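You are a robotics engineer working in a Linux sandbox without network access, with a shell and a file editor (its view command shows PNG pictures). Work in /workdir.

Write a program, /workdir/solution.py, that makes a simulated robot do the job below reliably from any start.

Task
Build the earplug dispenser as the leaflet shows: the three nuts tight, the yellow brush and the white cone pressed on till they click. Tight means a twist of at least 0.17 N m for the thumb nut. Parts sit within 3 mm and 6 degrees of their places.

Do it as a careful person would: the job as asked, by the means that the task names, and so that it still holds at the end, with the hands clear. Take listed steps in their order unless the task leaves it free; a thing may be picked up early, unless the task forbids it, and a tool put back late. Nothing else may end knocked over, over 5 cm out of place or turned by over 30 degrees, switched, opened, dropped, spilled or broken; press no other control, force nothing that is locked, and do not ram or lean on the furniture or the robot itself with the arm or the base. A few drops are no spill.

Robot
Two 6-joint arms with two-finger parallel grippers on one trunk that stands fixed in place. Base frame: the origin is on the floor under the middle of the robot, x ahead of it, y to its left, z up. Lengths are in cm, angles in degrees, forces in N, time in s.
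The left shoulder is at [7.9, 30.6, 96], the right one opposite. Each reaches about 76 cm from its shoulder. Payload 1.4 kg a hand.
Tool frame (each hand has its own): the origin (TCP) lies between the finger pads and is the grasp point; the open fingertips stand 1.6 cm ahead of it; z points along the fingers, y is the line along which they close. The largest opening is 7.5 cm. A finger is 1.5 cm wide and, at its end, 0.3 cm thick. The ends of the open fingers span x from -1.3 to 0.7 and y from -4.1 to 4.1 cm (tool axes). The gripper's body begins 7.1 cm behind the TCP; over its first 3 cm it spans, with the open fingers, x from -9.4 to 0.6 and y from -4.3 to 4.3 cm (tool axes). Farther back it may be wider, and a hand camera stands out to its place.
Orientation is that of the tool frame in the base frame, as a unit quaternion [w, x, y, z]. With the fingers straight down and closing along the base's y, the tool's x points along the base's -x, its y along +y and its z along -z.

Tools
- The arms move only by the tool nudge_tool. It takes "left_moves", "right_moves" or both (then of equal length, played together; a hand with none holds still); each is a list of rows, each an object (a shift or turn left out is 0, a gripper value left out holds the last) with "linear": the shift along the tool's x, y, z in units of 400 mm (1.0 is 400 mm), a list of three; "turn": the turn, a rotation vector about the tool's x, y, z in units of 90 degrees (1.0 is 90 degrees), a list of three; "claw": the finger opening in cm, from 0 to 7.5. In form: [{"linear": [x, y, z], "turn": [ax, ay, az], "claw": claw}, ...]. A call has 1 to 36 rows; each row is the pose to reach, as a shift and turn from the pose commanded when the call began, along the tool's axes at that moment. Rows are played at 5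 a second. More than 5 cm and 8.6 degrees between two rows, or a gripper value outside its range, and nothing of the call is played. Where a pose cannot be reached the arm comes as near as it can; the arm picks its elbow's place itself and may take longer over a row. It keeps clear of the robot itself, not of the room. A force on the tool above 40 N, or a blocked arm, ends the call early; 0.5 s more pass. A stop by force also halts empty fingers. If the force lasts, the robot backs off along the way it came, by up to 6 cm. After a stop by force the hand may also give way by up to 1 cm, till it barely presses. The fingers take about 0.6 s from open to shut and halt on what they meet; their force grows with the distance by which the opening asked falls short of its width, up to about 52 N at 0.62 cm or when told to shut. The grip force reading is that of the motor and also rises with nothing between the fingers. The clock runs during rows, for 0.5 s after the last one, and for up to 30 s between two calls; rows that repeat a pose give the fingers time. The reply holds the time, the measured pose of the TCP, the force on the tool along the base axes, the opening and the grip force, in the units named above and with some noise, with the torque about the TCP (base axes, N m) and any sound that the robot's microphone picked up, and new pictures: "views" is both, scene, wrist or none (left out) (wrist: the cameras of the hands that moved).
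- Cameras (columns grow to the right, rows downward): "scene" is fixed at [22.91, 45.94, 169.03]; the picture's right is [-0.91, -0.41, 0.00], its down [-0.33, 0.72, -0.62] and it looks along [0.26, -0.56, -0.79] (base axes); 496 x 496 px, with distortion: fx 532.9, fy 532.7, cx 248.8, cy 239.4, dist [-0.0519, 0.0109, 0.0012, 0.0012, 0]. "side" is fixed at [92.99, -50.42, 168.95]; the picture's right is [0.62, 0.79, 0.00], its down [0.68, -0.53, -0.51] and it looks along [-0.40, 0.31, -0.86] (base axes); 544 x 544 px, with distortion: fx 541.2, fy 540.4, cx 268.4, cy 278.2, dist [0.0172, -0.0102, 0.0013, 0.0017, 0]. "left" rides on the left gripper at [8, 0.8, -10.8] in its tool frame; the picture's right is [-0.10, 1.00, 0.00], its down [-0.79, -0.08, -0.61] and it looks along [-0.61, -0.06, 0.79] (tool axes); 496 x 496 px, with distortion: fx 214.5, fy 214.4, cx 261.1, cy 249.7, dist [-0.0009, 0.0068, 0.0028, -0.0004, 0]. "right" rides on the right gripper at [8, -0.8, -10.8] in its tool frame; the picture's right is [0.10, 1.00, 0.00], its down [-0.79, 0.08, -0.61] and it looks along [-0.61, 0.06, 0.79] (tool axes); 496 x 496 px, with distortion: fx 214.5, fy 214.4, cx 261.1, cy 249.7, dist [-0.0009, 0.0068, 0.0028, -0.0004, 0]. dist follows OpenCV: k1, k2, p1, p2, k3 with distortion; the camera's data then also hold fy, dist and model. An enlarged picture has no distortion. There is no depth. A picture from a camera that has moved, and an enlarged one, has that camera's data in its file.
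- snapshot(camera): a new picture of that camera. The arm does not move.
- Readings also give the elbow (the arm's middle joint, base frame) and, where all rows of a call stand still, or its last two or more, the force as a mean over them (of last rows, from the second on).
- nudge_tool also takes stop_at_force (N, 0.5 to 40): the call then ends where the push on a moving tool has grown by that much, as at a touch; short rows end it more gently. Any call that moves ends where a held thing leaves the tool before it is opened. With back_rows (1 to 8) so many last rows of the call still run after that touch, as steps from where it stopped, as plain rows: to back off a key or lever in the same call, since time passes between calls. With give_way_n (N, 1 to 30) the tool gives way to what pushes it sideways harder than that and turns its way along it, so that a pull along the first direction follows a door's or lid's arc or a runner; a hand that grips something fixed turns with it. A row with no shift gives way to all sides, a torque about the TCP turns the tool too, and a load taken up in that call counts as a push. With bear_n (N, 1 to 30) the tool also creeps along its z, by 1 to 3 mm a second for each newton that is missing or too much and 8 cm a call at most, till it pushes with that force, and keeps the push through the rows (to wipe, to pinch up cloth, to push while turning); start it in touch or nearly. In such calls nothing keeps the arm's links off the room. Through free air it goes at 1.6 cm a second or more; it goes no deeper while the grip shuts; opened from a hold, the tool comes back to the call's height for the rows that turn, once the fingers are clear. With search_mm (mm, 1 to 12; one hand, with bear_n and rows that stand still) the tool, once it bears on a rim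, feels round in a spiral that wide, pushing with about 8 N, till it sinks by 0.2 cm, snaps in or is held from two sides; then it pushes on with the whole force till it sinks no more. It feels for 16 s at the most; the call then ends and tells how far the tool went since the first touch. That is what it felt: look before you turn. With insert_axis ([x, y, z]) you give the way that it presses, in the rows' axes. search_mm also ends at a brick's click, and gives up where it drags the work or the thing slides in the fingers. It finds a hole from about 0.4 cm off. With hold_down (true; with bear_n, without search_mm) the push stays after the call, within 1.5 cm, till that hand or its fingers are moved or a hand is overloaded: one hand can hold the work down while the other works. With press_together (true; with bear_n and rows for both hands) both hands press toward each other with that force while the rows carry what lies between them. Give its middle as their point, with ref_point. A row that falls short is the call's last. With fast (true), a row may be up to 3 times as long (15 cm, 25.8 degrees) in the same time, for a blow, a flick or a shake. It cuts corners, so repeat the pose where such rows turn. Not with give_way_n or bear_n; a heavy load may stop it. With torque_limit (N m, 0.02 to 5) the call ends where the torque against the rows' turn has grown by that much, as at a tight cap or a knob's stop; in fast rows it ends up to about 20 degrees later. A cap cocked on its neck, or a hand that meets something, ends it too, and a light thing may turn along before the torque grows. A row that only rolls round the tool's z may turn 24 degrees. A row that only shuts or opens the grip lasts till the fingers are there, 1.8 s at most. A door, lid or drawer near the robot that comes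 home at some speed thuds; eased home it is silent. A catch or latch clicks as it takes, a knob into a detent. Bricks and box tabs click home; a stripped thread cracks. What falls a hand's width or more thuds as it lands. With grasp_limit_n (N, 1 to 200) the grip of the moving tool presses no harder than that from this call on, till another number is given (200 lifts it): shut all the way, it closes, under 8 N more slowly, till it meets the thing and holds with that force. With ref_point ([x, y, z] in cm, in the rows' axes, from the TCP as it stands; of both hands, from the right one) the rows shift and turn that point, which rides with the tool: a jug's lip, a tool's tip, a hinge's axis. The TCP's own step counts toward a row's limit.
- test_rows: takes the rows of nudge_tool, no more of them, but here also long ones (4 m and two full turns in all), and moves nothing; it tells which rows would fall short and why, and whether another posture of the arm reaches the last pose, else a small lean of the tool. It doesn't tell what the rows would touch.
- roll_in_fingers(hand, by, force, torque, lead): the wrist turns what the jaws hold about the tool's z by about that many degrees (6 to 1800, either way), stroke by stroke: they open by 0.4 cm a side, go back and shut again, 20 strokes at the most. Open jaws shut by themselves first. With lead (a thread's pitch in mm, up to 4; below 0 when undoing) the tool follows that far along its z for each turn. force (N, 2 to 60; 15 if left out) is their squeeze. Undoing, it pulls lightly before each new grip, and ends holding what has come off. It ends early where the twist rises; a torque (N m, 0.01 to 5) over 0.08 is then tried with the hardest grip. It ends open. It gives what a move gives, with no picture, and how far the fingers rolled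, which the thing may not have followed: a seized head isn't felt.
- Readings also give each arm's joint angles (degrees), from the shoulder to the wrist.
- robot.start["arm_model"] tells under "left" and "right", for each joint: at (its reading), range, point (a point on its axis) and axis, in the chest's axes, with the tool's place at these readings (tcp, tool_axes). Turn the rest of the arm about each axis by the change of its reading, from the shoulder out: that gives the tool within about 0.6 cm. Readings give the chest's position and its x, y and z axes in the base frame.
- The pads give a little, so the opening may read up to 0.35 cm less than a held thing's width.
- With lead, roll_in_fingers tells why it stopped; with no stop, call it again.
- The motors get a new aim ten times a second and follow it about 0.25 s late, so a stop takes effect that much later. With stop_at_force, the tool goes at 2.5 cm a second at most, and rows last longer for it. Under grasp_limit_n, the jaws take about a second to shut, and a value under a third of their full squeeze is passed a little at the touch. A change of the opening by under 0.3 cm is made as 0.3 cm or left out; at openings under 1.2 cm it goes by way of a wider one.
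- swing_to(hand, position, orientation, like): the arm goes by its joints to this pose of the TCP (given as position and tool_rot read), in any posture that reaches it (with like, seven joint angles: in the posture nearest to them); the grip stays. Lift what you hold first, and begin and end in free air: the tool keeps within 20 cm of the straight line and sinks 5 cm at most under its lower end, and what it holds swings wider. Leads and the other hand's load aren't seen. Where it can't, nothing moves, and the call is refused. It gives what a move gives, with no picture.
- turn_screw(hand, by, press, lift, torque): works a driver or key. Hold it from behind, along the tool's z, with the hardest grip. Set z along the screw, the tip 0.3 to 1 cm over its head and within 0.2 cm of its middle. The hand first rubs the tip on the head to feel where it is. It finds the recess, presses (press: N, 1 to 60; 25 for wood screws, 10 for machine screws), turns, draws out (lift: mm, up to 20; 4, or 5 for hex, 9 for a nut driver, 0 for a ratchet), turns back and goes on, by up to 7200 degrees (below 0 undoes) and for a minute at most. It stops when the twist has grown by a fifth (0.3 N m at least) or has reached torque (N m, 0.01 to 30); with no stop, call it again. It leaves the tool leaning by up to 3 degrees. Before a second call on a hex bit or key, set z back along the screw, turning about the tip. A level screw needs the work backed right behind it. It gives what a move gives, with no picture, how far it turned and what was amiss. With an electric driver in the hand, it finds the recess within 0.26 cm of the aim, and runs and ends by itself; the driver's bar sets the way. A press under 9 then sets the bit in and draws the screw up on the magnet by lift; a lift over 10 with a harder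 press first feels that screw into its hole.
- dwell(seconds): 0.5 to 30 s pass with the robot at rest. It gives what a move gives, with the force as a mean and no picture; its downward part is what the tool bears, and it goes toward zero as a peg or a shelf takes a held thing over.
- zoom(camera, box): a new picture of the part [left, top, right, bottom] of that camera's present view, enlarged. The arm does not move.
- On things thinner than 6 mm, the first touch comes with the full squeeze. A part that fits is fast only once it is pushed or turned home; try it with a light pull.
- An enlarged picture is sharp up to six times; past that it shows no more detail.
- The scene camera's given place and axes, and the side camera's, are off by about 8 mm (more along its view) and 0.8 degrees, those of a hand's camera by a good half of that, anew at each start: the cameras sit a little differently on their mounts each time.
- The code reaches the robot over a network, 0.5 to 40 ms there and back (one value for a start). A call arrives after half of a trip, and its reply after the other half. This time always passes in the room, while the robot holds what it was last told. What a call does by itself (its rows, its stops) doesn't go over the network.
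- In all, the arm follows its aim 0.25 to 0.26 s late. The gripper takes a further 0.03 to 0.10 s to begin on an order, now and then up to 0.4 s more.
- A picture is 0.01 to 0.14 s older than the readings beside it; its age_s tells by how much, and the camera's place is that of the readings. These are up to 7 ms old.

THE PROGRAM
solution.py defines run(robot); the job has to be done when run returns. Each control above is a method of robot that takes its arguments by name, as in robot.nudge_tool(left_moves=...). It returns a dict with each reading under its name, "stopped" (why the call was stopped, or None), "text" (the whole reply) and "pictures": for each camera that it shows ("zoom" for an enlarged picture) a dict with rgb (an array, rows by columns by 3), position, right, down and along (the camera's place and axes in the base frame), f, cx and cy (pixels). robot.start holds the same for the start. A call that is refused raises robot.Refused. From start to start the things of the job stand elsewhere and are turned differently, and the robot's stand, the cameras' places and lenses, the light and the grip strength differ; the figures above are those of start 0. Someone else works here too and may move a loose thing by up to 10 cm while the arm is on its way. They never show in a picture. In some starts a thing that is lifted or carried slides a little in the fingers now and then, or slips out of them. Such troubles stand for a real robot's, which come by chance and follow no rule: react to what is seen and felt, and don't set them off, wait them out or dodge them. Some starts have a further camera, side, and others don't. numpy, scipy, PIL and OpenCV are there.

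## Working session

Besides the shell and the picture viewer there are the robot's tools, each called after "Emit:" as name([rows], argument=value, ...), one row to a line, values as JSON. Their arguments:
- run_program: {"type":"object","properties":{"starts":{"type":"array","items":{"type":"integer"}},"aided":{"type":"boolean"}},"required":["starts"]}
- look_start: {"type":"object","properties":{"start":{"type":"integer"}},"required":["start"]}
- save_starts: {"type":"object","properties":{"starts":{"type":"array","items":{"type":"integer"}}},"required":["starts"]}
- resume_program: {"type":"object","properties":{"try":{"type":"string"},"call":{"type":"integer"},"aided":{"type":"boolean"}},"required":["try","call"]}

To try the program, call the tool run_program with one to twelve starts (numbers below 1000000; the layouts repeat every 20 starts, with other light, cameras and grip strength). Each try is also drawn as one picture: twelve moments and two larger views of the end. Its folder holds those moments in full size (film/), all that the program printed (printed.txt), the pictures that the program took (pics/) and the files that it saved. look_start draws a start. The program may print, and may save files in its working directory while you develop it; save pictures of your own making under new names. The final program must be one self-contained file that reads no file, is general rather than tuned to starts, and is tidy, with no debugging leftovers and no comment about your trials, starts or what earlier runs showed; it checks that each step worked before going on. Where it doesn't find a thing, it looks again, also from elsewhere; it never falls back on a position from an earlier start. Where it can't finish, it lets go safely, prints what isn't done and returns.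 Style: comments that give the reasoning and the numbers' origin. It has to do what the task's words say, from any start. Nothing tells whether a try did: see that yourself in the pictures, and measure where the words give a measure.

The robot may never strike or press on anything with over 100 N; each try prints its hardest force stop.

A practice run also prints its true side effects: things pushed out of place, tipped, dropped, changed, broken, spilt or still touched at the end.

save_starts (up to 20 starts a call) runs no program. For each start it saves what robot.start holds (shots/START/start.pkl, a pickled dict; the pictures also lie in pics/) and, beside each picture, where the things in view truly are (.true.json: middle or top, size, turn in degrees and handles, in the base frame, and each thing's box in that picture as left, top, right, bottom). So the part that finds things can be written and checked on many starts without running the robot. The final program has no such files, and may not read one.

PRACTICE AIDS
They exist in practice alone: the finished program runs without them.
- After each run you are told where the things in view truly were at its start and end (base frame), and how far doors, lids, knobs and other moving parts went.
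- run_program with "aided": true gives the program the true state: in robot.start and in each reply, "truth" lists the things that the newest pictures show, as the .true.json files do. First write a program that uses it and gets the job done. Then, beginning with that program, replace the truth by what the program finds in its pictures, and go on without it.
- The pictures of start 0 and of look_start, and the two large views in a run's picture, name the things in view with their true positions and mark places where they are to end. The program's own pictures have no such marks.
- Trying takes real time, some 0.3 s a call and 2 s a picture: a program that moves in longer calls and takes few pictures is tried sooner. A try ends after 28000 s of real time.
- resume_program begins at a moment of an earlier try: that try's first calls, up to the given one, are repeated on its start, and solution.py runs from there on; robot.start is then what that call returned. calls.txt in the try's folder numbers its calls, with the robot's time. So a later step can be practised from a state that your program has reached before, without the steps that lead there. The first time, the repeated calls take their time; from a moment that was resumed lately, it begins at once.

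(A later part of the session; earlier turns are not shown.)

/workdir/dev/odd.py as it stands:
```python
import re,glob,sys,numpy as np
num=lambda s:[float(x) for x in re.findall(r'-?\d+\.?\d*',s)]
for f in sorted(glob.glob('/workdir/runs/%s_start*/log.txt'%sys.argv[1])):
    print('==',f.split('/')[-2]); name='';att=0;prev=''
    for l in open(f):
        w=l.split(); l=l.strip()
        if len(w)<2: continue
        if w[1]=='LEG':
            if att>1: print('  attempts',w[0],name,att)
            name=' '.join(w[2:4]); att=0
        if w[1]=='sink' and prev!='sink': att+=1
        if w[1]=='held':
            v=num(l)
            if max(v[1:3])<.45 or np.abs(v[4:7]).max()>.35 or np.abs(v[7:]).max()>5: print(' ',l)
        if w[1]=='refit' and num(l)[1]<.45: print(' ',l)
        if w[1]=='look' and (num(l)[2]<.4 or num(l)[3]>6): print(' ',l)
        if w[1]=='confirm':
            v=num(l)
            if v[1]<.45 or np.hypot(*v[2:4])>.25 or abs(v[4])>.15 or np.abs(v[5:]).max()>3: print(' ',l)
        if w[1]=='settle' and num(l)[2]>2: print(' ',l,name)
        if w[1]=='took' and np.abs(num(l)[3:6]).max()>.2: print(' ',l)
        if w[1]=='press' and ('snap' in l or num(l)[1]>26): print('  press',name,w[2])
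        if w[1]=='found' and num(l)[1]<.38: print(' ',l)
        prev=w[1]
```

View /tmp/a.png

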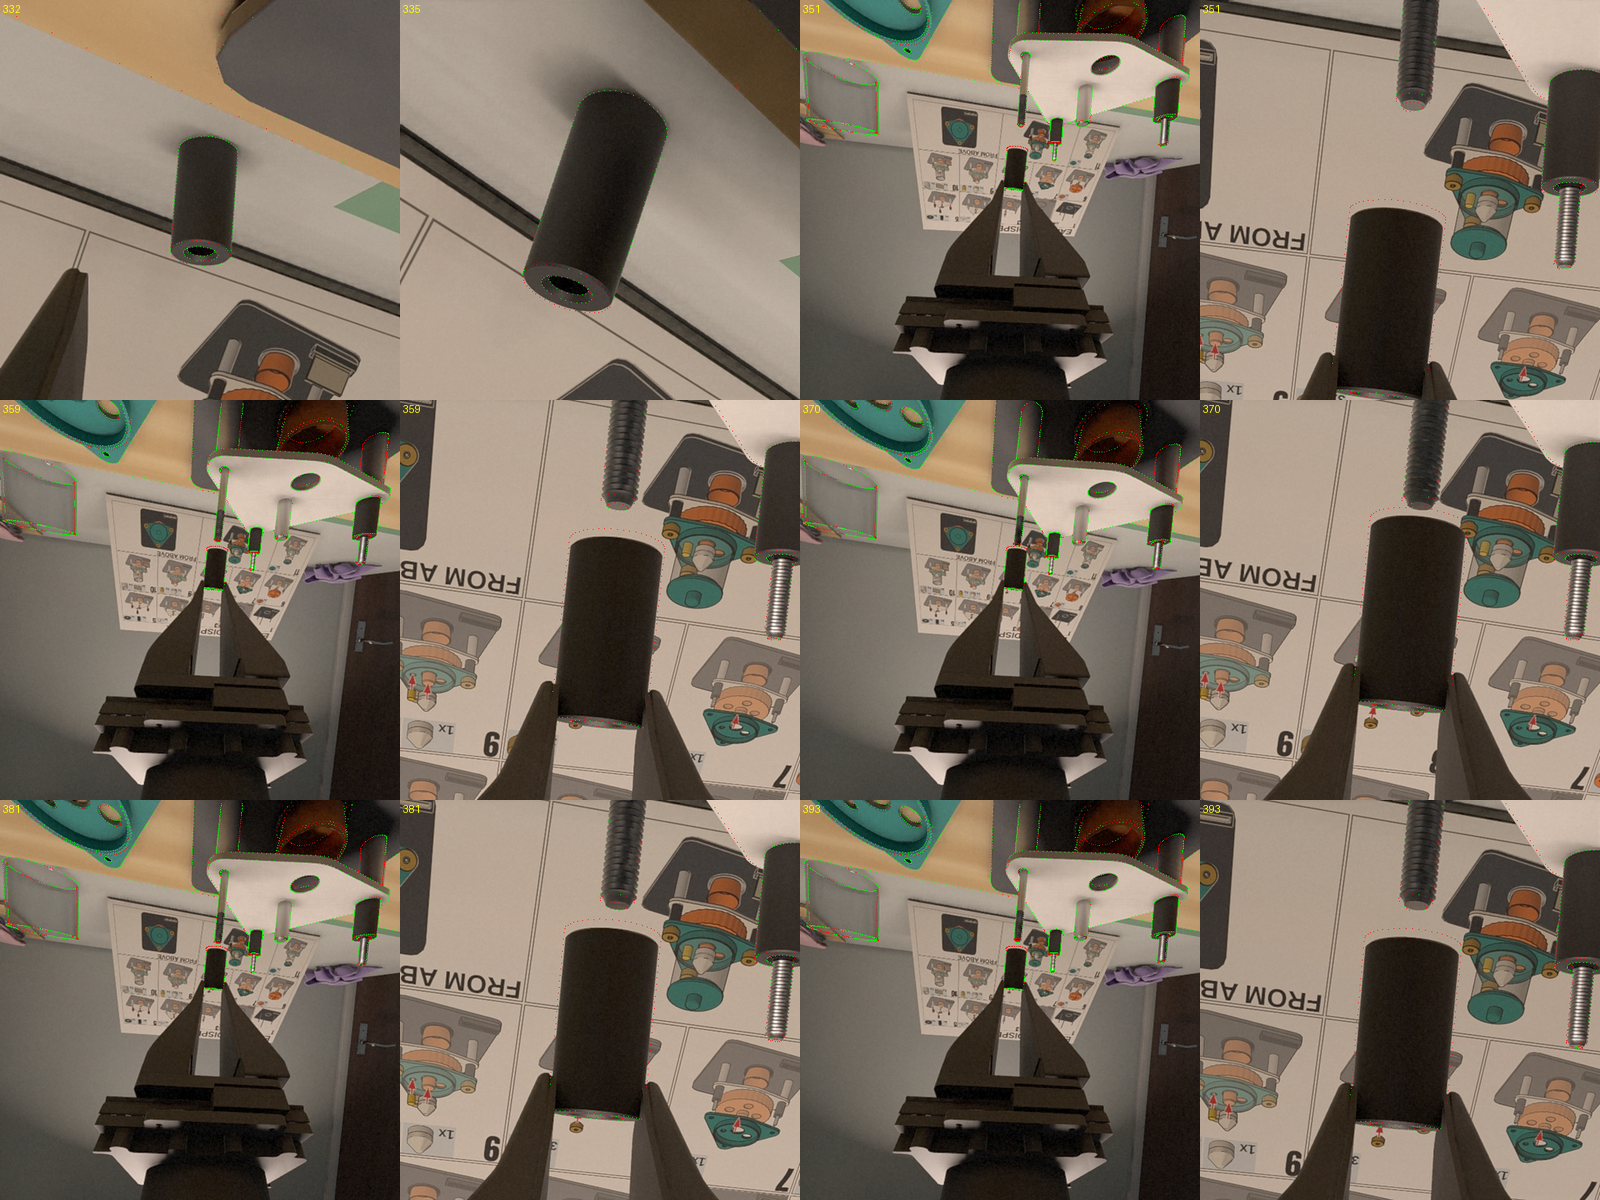

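```bash
cd /workdir && cat > dev/far.py <<'E'
"""far.py RUN: per insertion, the fitted along-sight distance against the miss once engaged"""
import re,glob,sys,numpy as np,collections
num=lambda s:[float(x) for x in re.findall(r'-?\d+\.?\d*',s)]
D=collections.defaultdict(list)
for f in sorted(glob.glob('/workdir/runs/%s_start*/log.txt'%sys.argv[1])):
    far=[];att=0;prev=''
    for l in open(f):
        w=l.split()
        if len(w)<2: continue
        if w[1]=='LEG': name=re.match(r'\d+ LEG (.*) (left|right)',l).group(1); far=[]; att=0
        if w[1]=='sink' and prev!='sink': att+=1
        if w[1]=='took': took=num(l)[3:6]
        if w[1]=='held': far.append(num(l)[3])
        if w[1]=='engaged': D[name].append((int(f.split('start')[1].split('/')[0]),int(w[0]),att,np.mean(far[:-1]),far[-1],*num(l)[1:3],took[0]))
        prev=w[1]
for k,v in D.items():
    v=np.array(v); print(k,len(v),'far mean/sd %.2f %.2f'%(v[:,3].mean(),v[:,3].std()),' miss mean/sd %.2f %.2f'%(v[:,5].mean(),v[:,5].std()),'slope',np.polyfit(v[:,3],v[:,5],1).round(2))
    if k in sys.argv[2:]:
        for r in v[np.argsort(v[:,3])]: print('   ',*['%g'%round(x,2) for x in r])
E
python dev/far.py 029 "short sleeve" "thumb nut" brush cone "glide ring"
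```

```text
cup 9 far mean/sd 0.05 0.04  miss mean/sd -0.14 0.11 slope [-0.88 -0.09]
long sleeve 24 far mean/sd 0.09 0.12  miss mean/sd 0.03 0.08 slope [-0.37  0.06]
axle plate 8 far mean/sd 0.04 0.02  miss mean/sd -0.07 0.03 slope [-0.35 -0.06]
short sleeve 24 far mean/sd 0.19 0.11  miss mean/sd -0.09 0.14 slope [-0.99  0.1 ]
    149 341 1 0.01 0.02 0.02 0.13 -0.03
    157 370 1 0.06 0.13 -0.13 -0.08 -0.09
    155 324 1 0.12 0.12 -0.08 0 0.09
    157 294 1 0.14 0.13 0.05 0.02 0.02
    153 334 1 0.14 0.15 -0.06 -0.06 0
    158 324 1 0.15 0.16 -0.02 0.04 -0.07
    147 351 1 0.16 0.17 -0.13 -0.03 0.03
    157 330 1 0.16 0.16 -0.14 -0.07 0.03
    154 286 1 0.16 0.1 -0.01 -0 0.04
    155 296 1 0.16 0.15 -0.09 0.01 0.11
    150 421 1 0.16 0.17 -0.04 -0 0.12
    150 384 1 0.16 0.17 0.03 -0.01 0.08
    154 322 1 0.17 0.18 -0.18 -0.08 0.09
    153 300 1 0.18 0.17 -0.02 0.03 -0.1
    153 367 1 0.18 0.17 -0.08 0.02 0
    147 387 1 0.19 0.2 -0.12 -0.02 0.09
    147 321 1 0.2 0.19 -0.01 0.03 -0.07
    150 347 1 0.21 0.19 0.07 0.06 0.08
    149 312 1 0.24 0.2 -0.09 0.02 -0.05
    154 350 1 0.24 0.19 -0.14 0.03 0.04
    158 349 1 0.26 0.26 -0.12 0.03 0
    158 295 1 0.26 0.27 -0.09 0.02 -0.01
    149 286 1 0.34 0.34 -0.12 -0.03 -0.02
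    155 418 5 0.6 0.93 -0.66 -0.09 0.24
glide ring 6 far mean/sd 0.10 0.08  miss mean/sd 0.02 0.10 slope [-0.78  0.1 ]
    157 402 1 -0.02 0.07 0.13 -0.02 -0.03
    147 425 1 0.04 0.04 -0.06 0.03 -0.05
    150 450 1 0.08 -0.01 0.11 0.03 -0.01
    154 383 1 0.1 0.08 0.12 0.02 0.03
    149 376 1 0.18 0.27 -0.08 -0.03 0.08
    158 385 1 0.22 0.28 -0.08 -0.03 -0.08
wheel 6 far mean/sd 0.06 0.04  miss mean/sd -0.09 0.02 slope [ 0.35 -0.12]
collar plate 6 far mean/sd 0.06 0.06  miss mean/sd -0.06 0.03 slope [ 0.27 -0.08]
thumb nut 17 far mean/sd 0.23 0.19  miss mean/sd -0.09 0.06 slope [-0.12 -0.06]
    147 582 1 0.06 0.11 -0.06 0.03 0.07
    149 500 1 0.08 -0.01 -0.02 -0.05 -0.1
    154 572 3 0.1 0.13 -0.16 -0.1 0.02
    158 502 1 0.13 0.06 -0.02 -0.03 -0.11
    158 530 1 0.13 0.06 -0.05 0.01 0.02
    157 536 1 0.15 0.23 -0.08 -0 0.12
    150 612 1 0.16 0.17 -0.07 -0.04 0.03
    147 543 1 0.18 0.05 -0.12 -0.06 0.09
    150 587 1 0.19 0.21 -0.04 -0.03 -0.05
    147 614 1 0.2 0.16 -0.16 0.02 -0.05
    154 515 3 0.2 0.18 -0.19 -0.02 0.04
    158 476 1 0.21 0.18 -0.03 0.03 0.01
    157 508 1 0.22 0.2 -0.1 -0.06 0.05
    150 559 1 0.3 0.22 -0.09 -0.06 0.01
    149 466 1 0.32 0.29 -0.06 -0.02 -0.02
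    157 568 1 0.39 0.12 -0.03 0.02 -0.05
    154 613 1 0.9 0.27 -0.19 -0.21 0.03
brush 5 far mean/sd 0.07 0.02  miss mean/sd -0.03 0.06 slope [-1.2   0.05]
    147 644 1 0.05 0.01 -0.01 -0.05 0.16
    150 679 1 0.05 0 0.06 -0.07 0
    154 647 1 0.06 0.1 -0.09 -0.03 0.04
    157 598 1 0.09 0.12 -0.09 -0.03 0.02
    158 560 1 0.1 0.01 -0.03 -0.04 -0.07
cone 5 far mean/sd 0.20 0.05  miss mean/sd 0.00 0.02 slope [-0.32  0.07]
    157 629 1 0.15 0.17 0.02 -0.04 0.09
    154 684 1 0.16 0.18 0.03 -0.01 0.04
    158 591 1 0.18 0.16 -0.01 -0.01 0.09
    147 671 1 0.23 0.23 -0.01 -0.04 0.01
    150 708 1 0.28 0.3 -0.02 0.02 0.04
card 5 far mean/sd 0.07 0.09  miss mean/sd -0.04 0.01 slope [-0.02 -0.04]
tube 5 far mean/sd -0.19 0.08  miss mean/sd -0.07 0.02 slope [ 0.16 -0.04]
lid 5 far mean/sd 0.07 0.04  miss mean/sd -0.06 0.02 slope [-0.04 -0.05]
```

```bash
cd /workdir && python dev/odd.py 029 | cut -c1-170 | grep -v "glide ring 0.5" | head -120
```

```text
== 029_start147
  144 settle 10 2.40 long sleeve
  246 refit axle plate 0.22 [-1.83 18.98 -0.27] 1.01
  press brush right 20
  press cone right 20
  716 look right 0.00 0.00 0.00 [0. 0. 0. 0. 0. 0.]
== 029_start149
  attempts 131 cup right 2
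== 029_start150
  attempts 170 long sleeve 2
  attempts 214 long sleeve 2
  620 refit brush 0.23 [-15.97 -4.93 -0.07] 14.76
  press brush right 20
  press cone right 26
== 029_start153
  389 took glide ring right 0.51 54.80 [-0.51 0.98 0.99 2.33 0.65 2.04]
== 029_start154
  361 look right 0.45 0.39 1.79 [ 0.06 -0.09 -0.05 -0.1 -0. -0.1 ]
  attempts 520 thumb nut 3
  attempts 577 thumb nut 3
  593 settle 8 3.27 thumb nut
  598 held thumb nut 0.68 0.69 0.83 [-0.4 0. 0.07] [-0.33 8.9 -0.27]
  604 held thumb nut 0.58 0.59 0.96 [-0.33 -0.03 -0. ] [ 0.67 10.17 0.65]
  613 held thumb nut 0.68 0.63 0.27 [-0.45 -0.03 -0.16] [ 0.67 -6.53 0.7 ]
  press brush right 20
  press cone right 20
== 029_start155
  347 took short sleeve right 1.44 58.90 [ 0.24 0.02 0.29 -0.02 -0.92 0.01]
  attempts 429 short sleeve 5
== 029_start157
  358 held short sleeve 0.74 0.69 -0.04 [ 0.12 -0.02 -0.06] [-0.45 -7.03 1.09]
  554 held thumb nut 0.68 0.69 0.63 [-0.03 0.02 0.06] [-0.54 9.9 -0.52]
  press brush right 20
  press cone right 20
  642 look left 0.49 0.50 6.52 [ 0.22 0.18 -0.12 0.12 0.15 0.24]
  688 held card 0.52 0.52 -0.68 [ 0.19 0.04 -0.71] [ 0.72 0.47 -0.24]
  attempts 741 card left 5
  788 look right 0.52 0.54 6.11 [-0.05 0.1 -0. -0.42 -0.43 -0.82]
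== 029_start158
  98 found tube 0.35 [ 12.42 -36.34 3.53] 9.93
  101 refit cup 0.07 [-13.06 15.21 -0.01] 0.00
  560 held brush 0.42 0.38 0.01 [-0.07 -0.01 -0.08] [ 0.23 -1.37 -0.07]
  press brush right 20
  press cone right 26
  636 look right 0.13 0.19 0.54 [-0.03 -0. -0.02 0.02 0.06 -0.03]
```

```bash
cd /workdir && awk '$1>=636 && $1<=741' runs/029_start157/log.txt | grep -v " look " | cut -c1-130; echo; awk '$1>=470 && $1<=520' runs/029_start154/log.txt | cut -c1-130
```

```text
639 refit card 0.81 [-15.95 5.46 -0.04] 0.07
642 refit card 0.72 [-16.04 5.49 -0.01] 0.07
643 settle 0 0.16
644 settle 0 0.80
645 took card left 0.20 59.70 [-0.04 -0.1 -0.02 -0.33 -0.13 -0.13]
649 held card 0.56 0.51 -0.03 [-0.02 0. -0.04] [ 0.39 -0.44 -0.22]
654 settle 4 0.80
656 held card 0.60 0.55 -0.03 [-0.01 0.02 -0.07] [ 0.59 1.25 -0.35]
663 settle 7 1.38
663 sink [ 0.18 -0.07 0.54] [1.1, -0.4, 0.6]
664 sink [-0.01 0.05 -0.19] [-0.7, 0.4, 1.1]
665 sink [-0.06 0.08 -0.32] [-2.2, 2.4, 3.8]
666 sink [-0.07 0.06 -0.34] [-3.0, 1.4, 4.5]
667 sink [-0.07 0.08 -0.36] [-2.6, 1.9, 4.1]
668 sink [-0.06 0.1 -0.38] [-5.3, 2.6, 3.9]
669 sink [-0.05 0.11 -0.38] [-6.1, 3.4, 3.7]
673 held card 0.59 0.52 -0.03 [-0.01 0.02 -0.07] [ 0.62 1.01 -0.38]
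678 settle 5 1.34
678 sink [ 0.14 -0.22 0.59] [-1.0, 0.9, 0.0]
679 sink [-0.13 -0.16 -0.14] [1.5, -1.0, 1.4]
680 sink [-0.1 -0.09 -0.27] [-6.5, 2.1, 4.3]
681 sink [-0.11 -0.11 -0.28] [-5.3, 3.3, 3.9]
682 sink [-0.11 -0.13 -0.28] [-5.8, 2.8, 2.7]
683 sink [-0.1 -0.16 -0.27] [-5.0, 3.2, 3.9]
684 sink [-0.05 -0.19 -0.28] [-5.8, 2.5, 3.2]
688 held card 0.52 0.52 -0.68 [ 0.19 0.04 -0.71] [ 0.72 0.47 -0.24]
697 settle 9 1.67
697 sink [0.07 0.1 0.31] [0.1, 0.5, -0.7]
698 sink [-0.01 0.1 0.11] [-2.8, 0.5, 1.3]
699 sink [0. 0.08 0.12] [-1.4, 1.3, 0.5]
700 sink [-0.01 0.07 0.12] [-1.2, 1.9, 0.7]
701 sink [-0. -0.01 0.02] [-5.0, 0.9, 2.3]
702 sink [ 0.01 -0.02 0.01] [-6.1, 3.4, 4.2]
703 sink [-0.05 -0.06 -0.01] [-2.0, 0.7, 3.8]
707 held card 0.57 0.53 0.01 [-0.06 0.01 -0.03] [ 0.62 0.32 -0.43]
717 settle 10 1.97
717 sink [ 0.12 -0.34 0.56] [-1.6, -0.6, 0.0]
718 sink [-0.08 -0.3 -0.08] [-2.7, 1.9, 0.5]
719 sink [-0.03 -0.24 -0.17] [-7.7, 3.6, 3.5]
720 sink [-0.03 -0.25 -0.18] [-4.8, 1.9, 2.1]
721 sink [ 0.05 -0.28 -0.17] [-3.7, 1.8, 3.4]
722 sink [ 0.07 -0.28 -0.17] [-3.9, 1.4, 3.9]
723 sink [ 0.05 -0.31 -0.18] [-3.9, 1.9, 3.9]
727 held card 0.52 0.50 0.09 [-0.13 -0.01 0.05] [ 0.11 -0.97 0.09]
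728 settle 0 0.49
728 sink [0.12 0.21 0.45] [1.6, -1.1, -0.1]
729 sink [-0.01 0.28 -0.13] [-1.6, 0.3, -0.9]
730 sink [-0.02 0.35 -0.28] [-7.8, 2.8, 3.6]
731 sink [-0.05 0.31 -0.27] [-6.7, 2.4, 4.1]
732 sink [-0.11 0.18 -0.3 ] [-3.0, 0.6, 2.8]
733 sink [-0.11 0.16 -0.32] [-2.5, 0.7, 2.0]
734 sink [-0.14 0.12 -0.61] [-1.5, -0.4, 2.1]
736 held card 0.48 0.42 -0.02 [-0.03 0. -0.04] [ 0.11 -0.37 -0.03]
736 engaged [-0.04 0.18 -0.53]
736 down 0.47 [-0.01 0.05 0.47 0.63 1.33 -0.44] [-1.5, -0.4, 2.1]
737 down 0.11 [ 0.01 -0.06 0.11 -0.22 0.19 -0.06] [0.7, -1.0, 1.4]
741 confirm card 0.57 [-0.04 -0.01 -0.02 -0.14 0.06 0.11]
741 SAVED real 3452
741 LEG tube right 0.00 True 1071.80

473 settle 4 0.60
475 look right 0.58 0.55 1.39 [-0.05 0.07 -0.03 0.04 0.06 -0.05]
475 held thumb nut 0.71 0.67 0.22 [-0.18 -0. -0.06] [-0.01 -2.5 0.02]
479 settle 4 0.78
479 sink [ 0.09 -0.01 0.56] [-2.3, -0.1, -0.1]
480 sink [-0.03 -0.08 -0.19] [-1.9, -0.7, -0.4]
481 sink [-0.1 0.02 -0.39] [-7.0, -1.4, 2.3]
482 sink [-0.1 0.01 -0.41] [-6.7, -1.2, 2.3]
483 sink [-0.1 0.02 -0.4 ] [-4.1, -2.1, 3.8]
484 sink [-0.1 -0.02 -0.41] [-5.8, -0.8, 3.4]
485 sink [-0.1 0.01 -0.42] [-7.4, -1.7, 3.4]
489 look right 0.59 0.57 1.06 [ 0. -0.03 -0.04 0.01 0.03 -0.07]
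489 held thumb nut 0.69 0.63 0.19 [-0.18 -0.01 -0.07] [-0.02 -2.48 0.03]
492 settle 3 1.12
492 sink [0.17 0.05 0.59] [-2.4, -0.9, -0.8]
493 sink [ 0.12 0.02 -0.09] [-0.6, -0.2, -1.0]
494 sink [ 0.07 0.08 -0.29] [-5.8, -1.0, 2.2]
495 sink [ 0.09 0.06 -0.3 ] [-4.2, -1.6, 3.1]
496 sink [ 0.14 0.05 -0.28] [-3.6, -1.4, 2.1]
497 sink [ 0.18 0.07 -0.28] [-5.8, -1.9, 2.2]
498 sink [ 0.21 0.03 -0.27] [-3.1, 0.0, 2.7]
502 look right 0.57 0.54 0.63 [-0.01 0.02 -0.01 0.03 -0.01 0.09]
502 held thumb nut 0.73 0.69 0.20 [-0.18 -0.01 -0.07] [-0.06 -2.45 0.1 ]
512 settle 10 1.80
512 sink [-0.01 0.01 0.67] [-2.5, -0.1, -1.2]
513 sink [-0.17 -0.08 -0.56] [0.8, -0.5, -0.2]
515 look right 0.58 0.57 1.12 [-0.01 0.05 0. 0.09 -0.03 0.07]
515 held thumb nut 0.67 0.66 0.18 [-0.17 -0.01 -0.07] [ 0.08 -2.41 -0.13]
515 engaged [-0.19 -0.02 -0.55]
515 down 0.61 [-0.06 -0.01 0.61 -0.68 3.2 -0.04] [0.8, -0.5, -0.2]
516 down 0.06 [-0.05 -0. 0.06 -0.18 0.42 0.13] [-0.1, 0.7, -0.3]
520 look right 0.58 0.60 0.90 [-0.01 -0.07 0. -0.02 -0.06 0.03]
520 confirm thumb nut 0.69 [ 0.11 0.1 -0.08 0.24 -0.81 0. ]
520 SAVED real 2441
520 LEG thumb nut right 0.41 True 878.30
```

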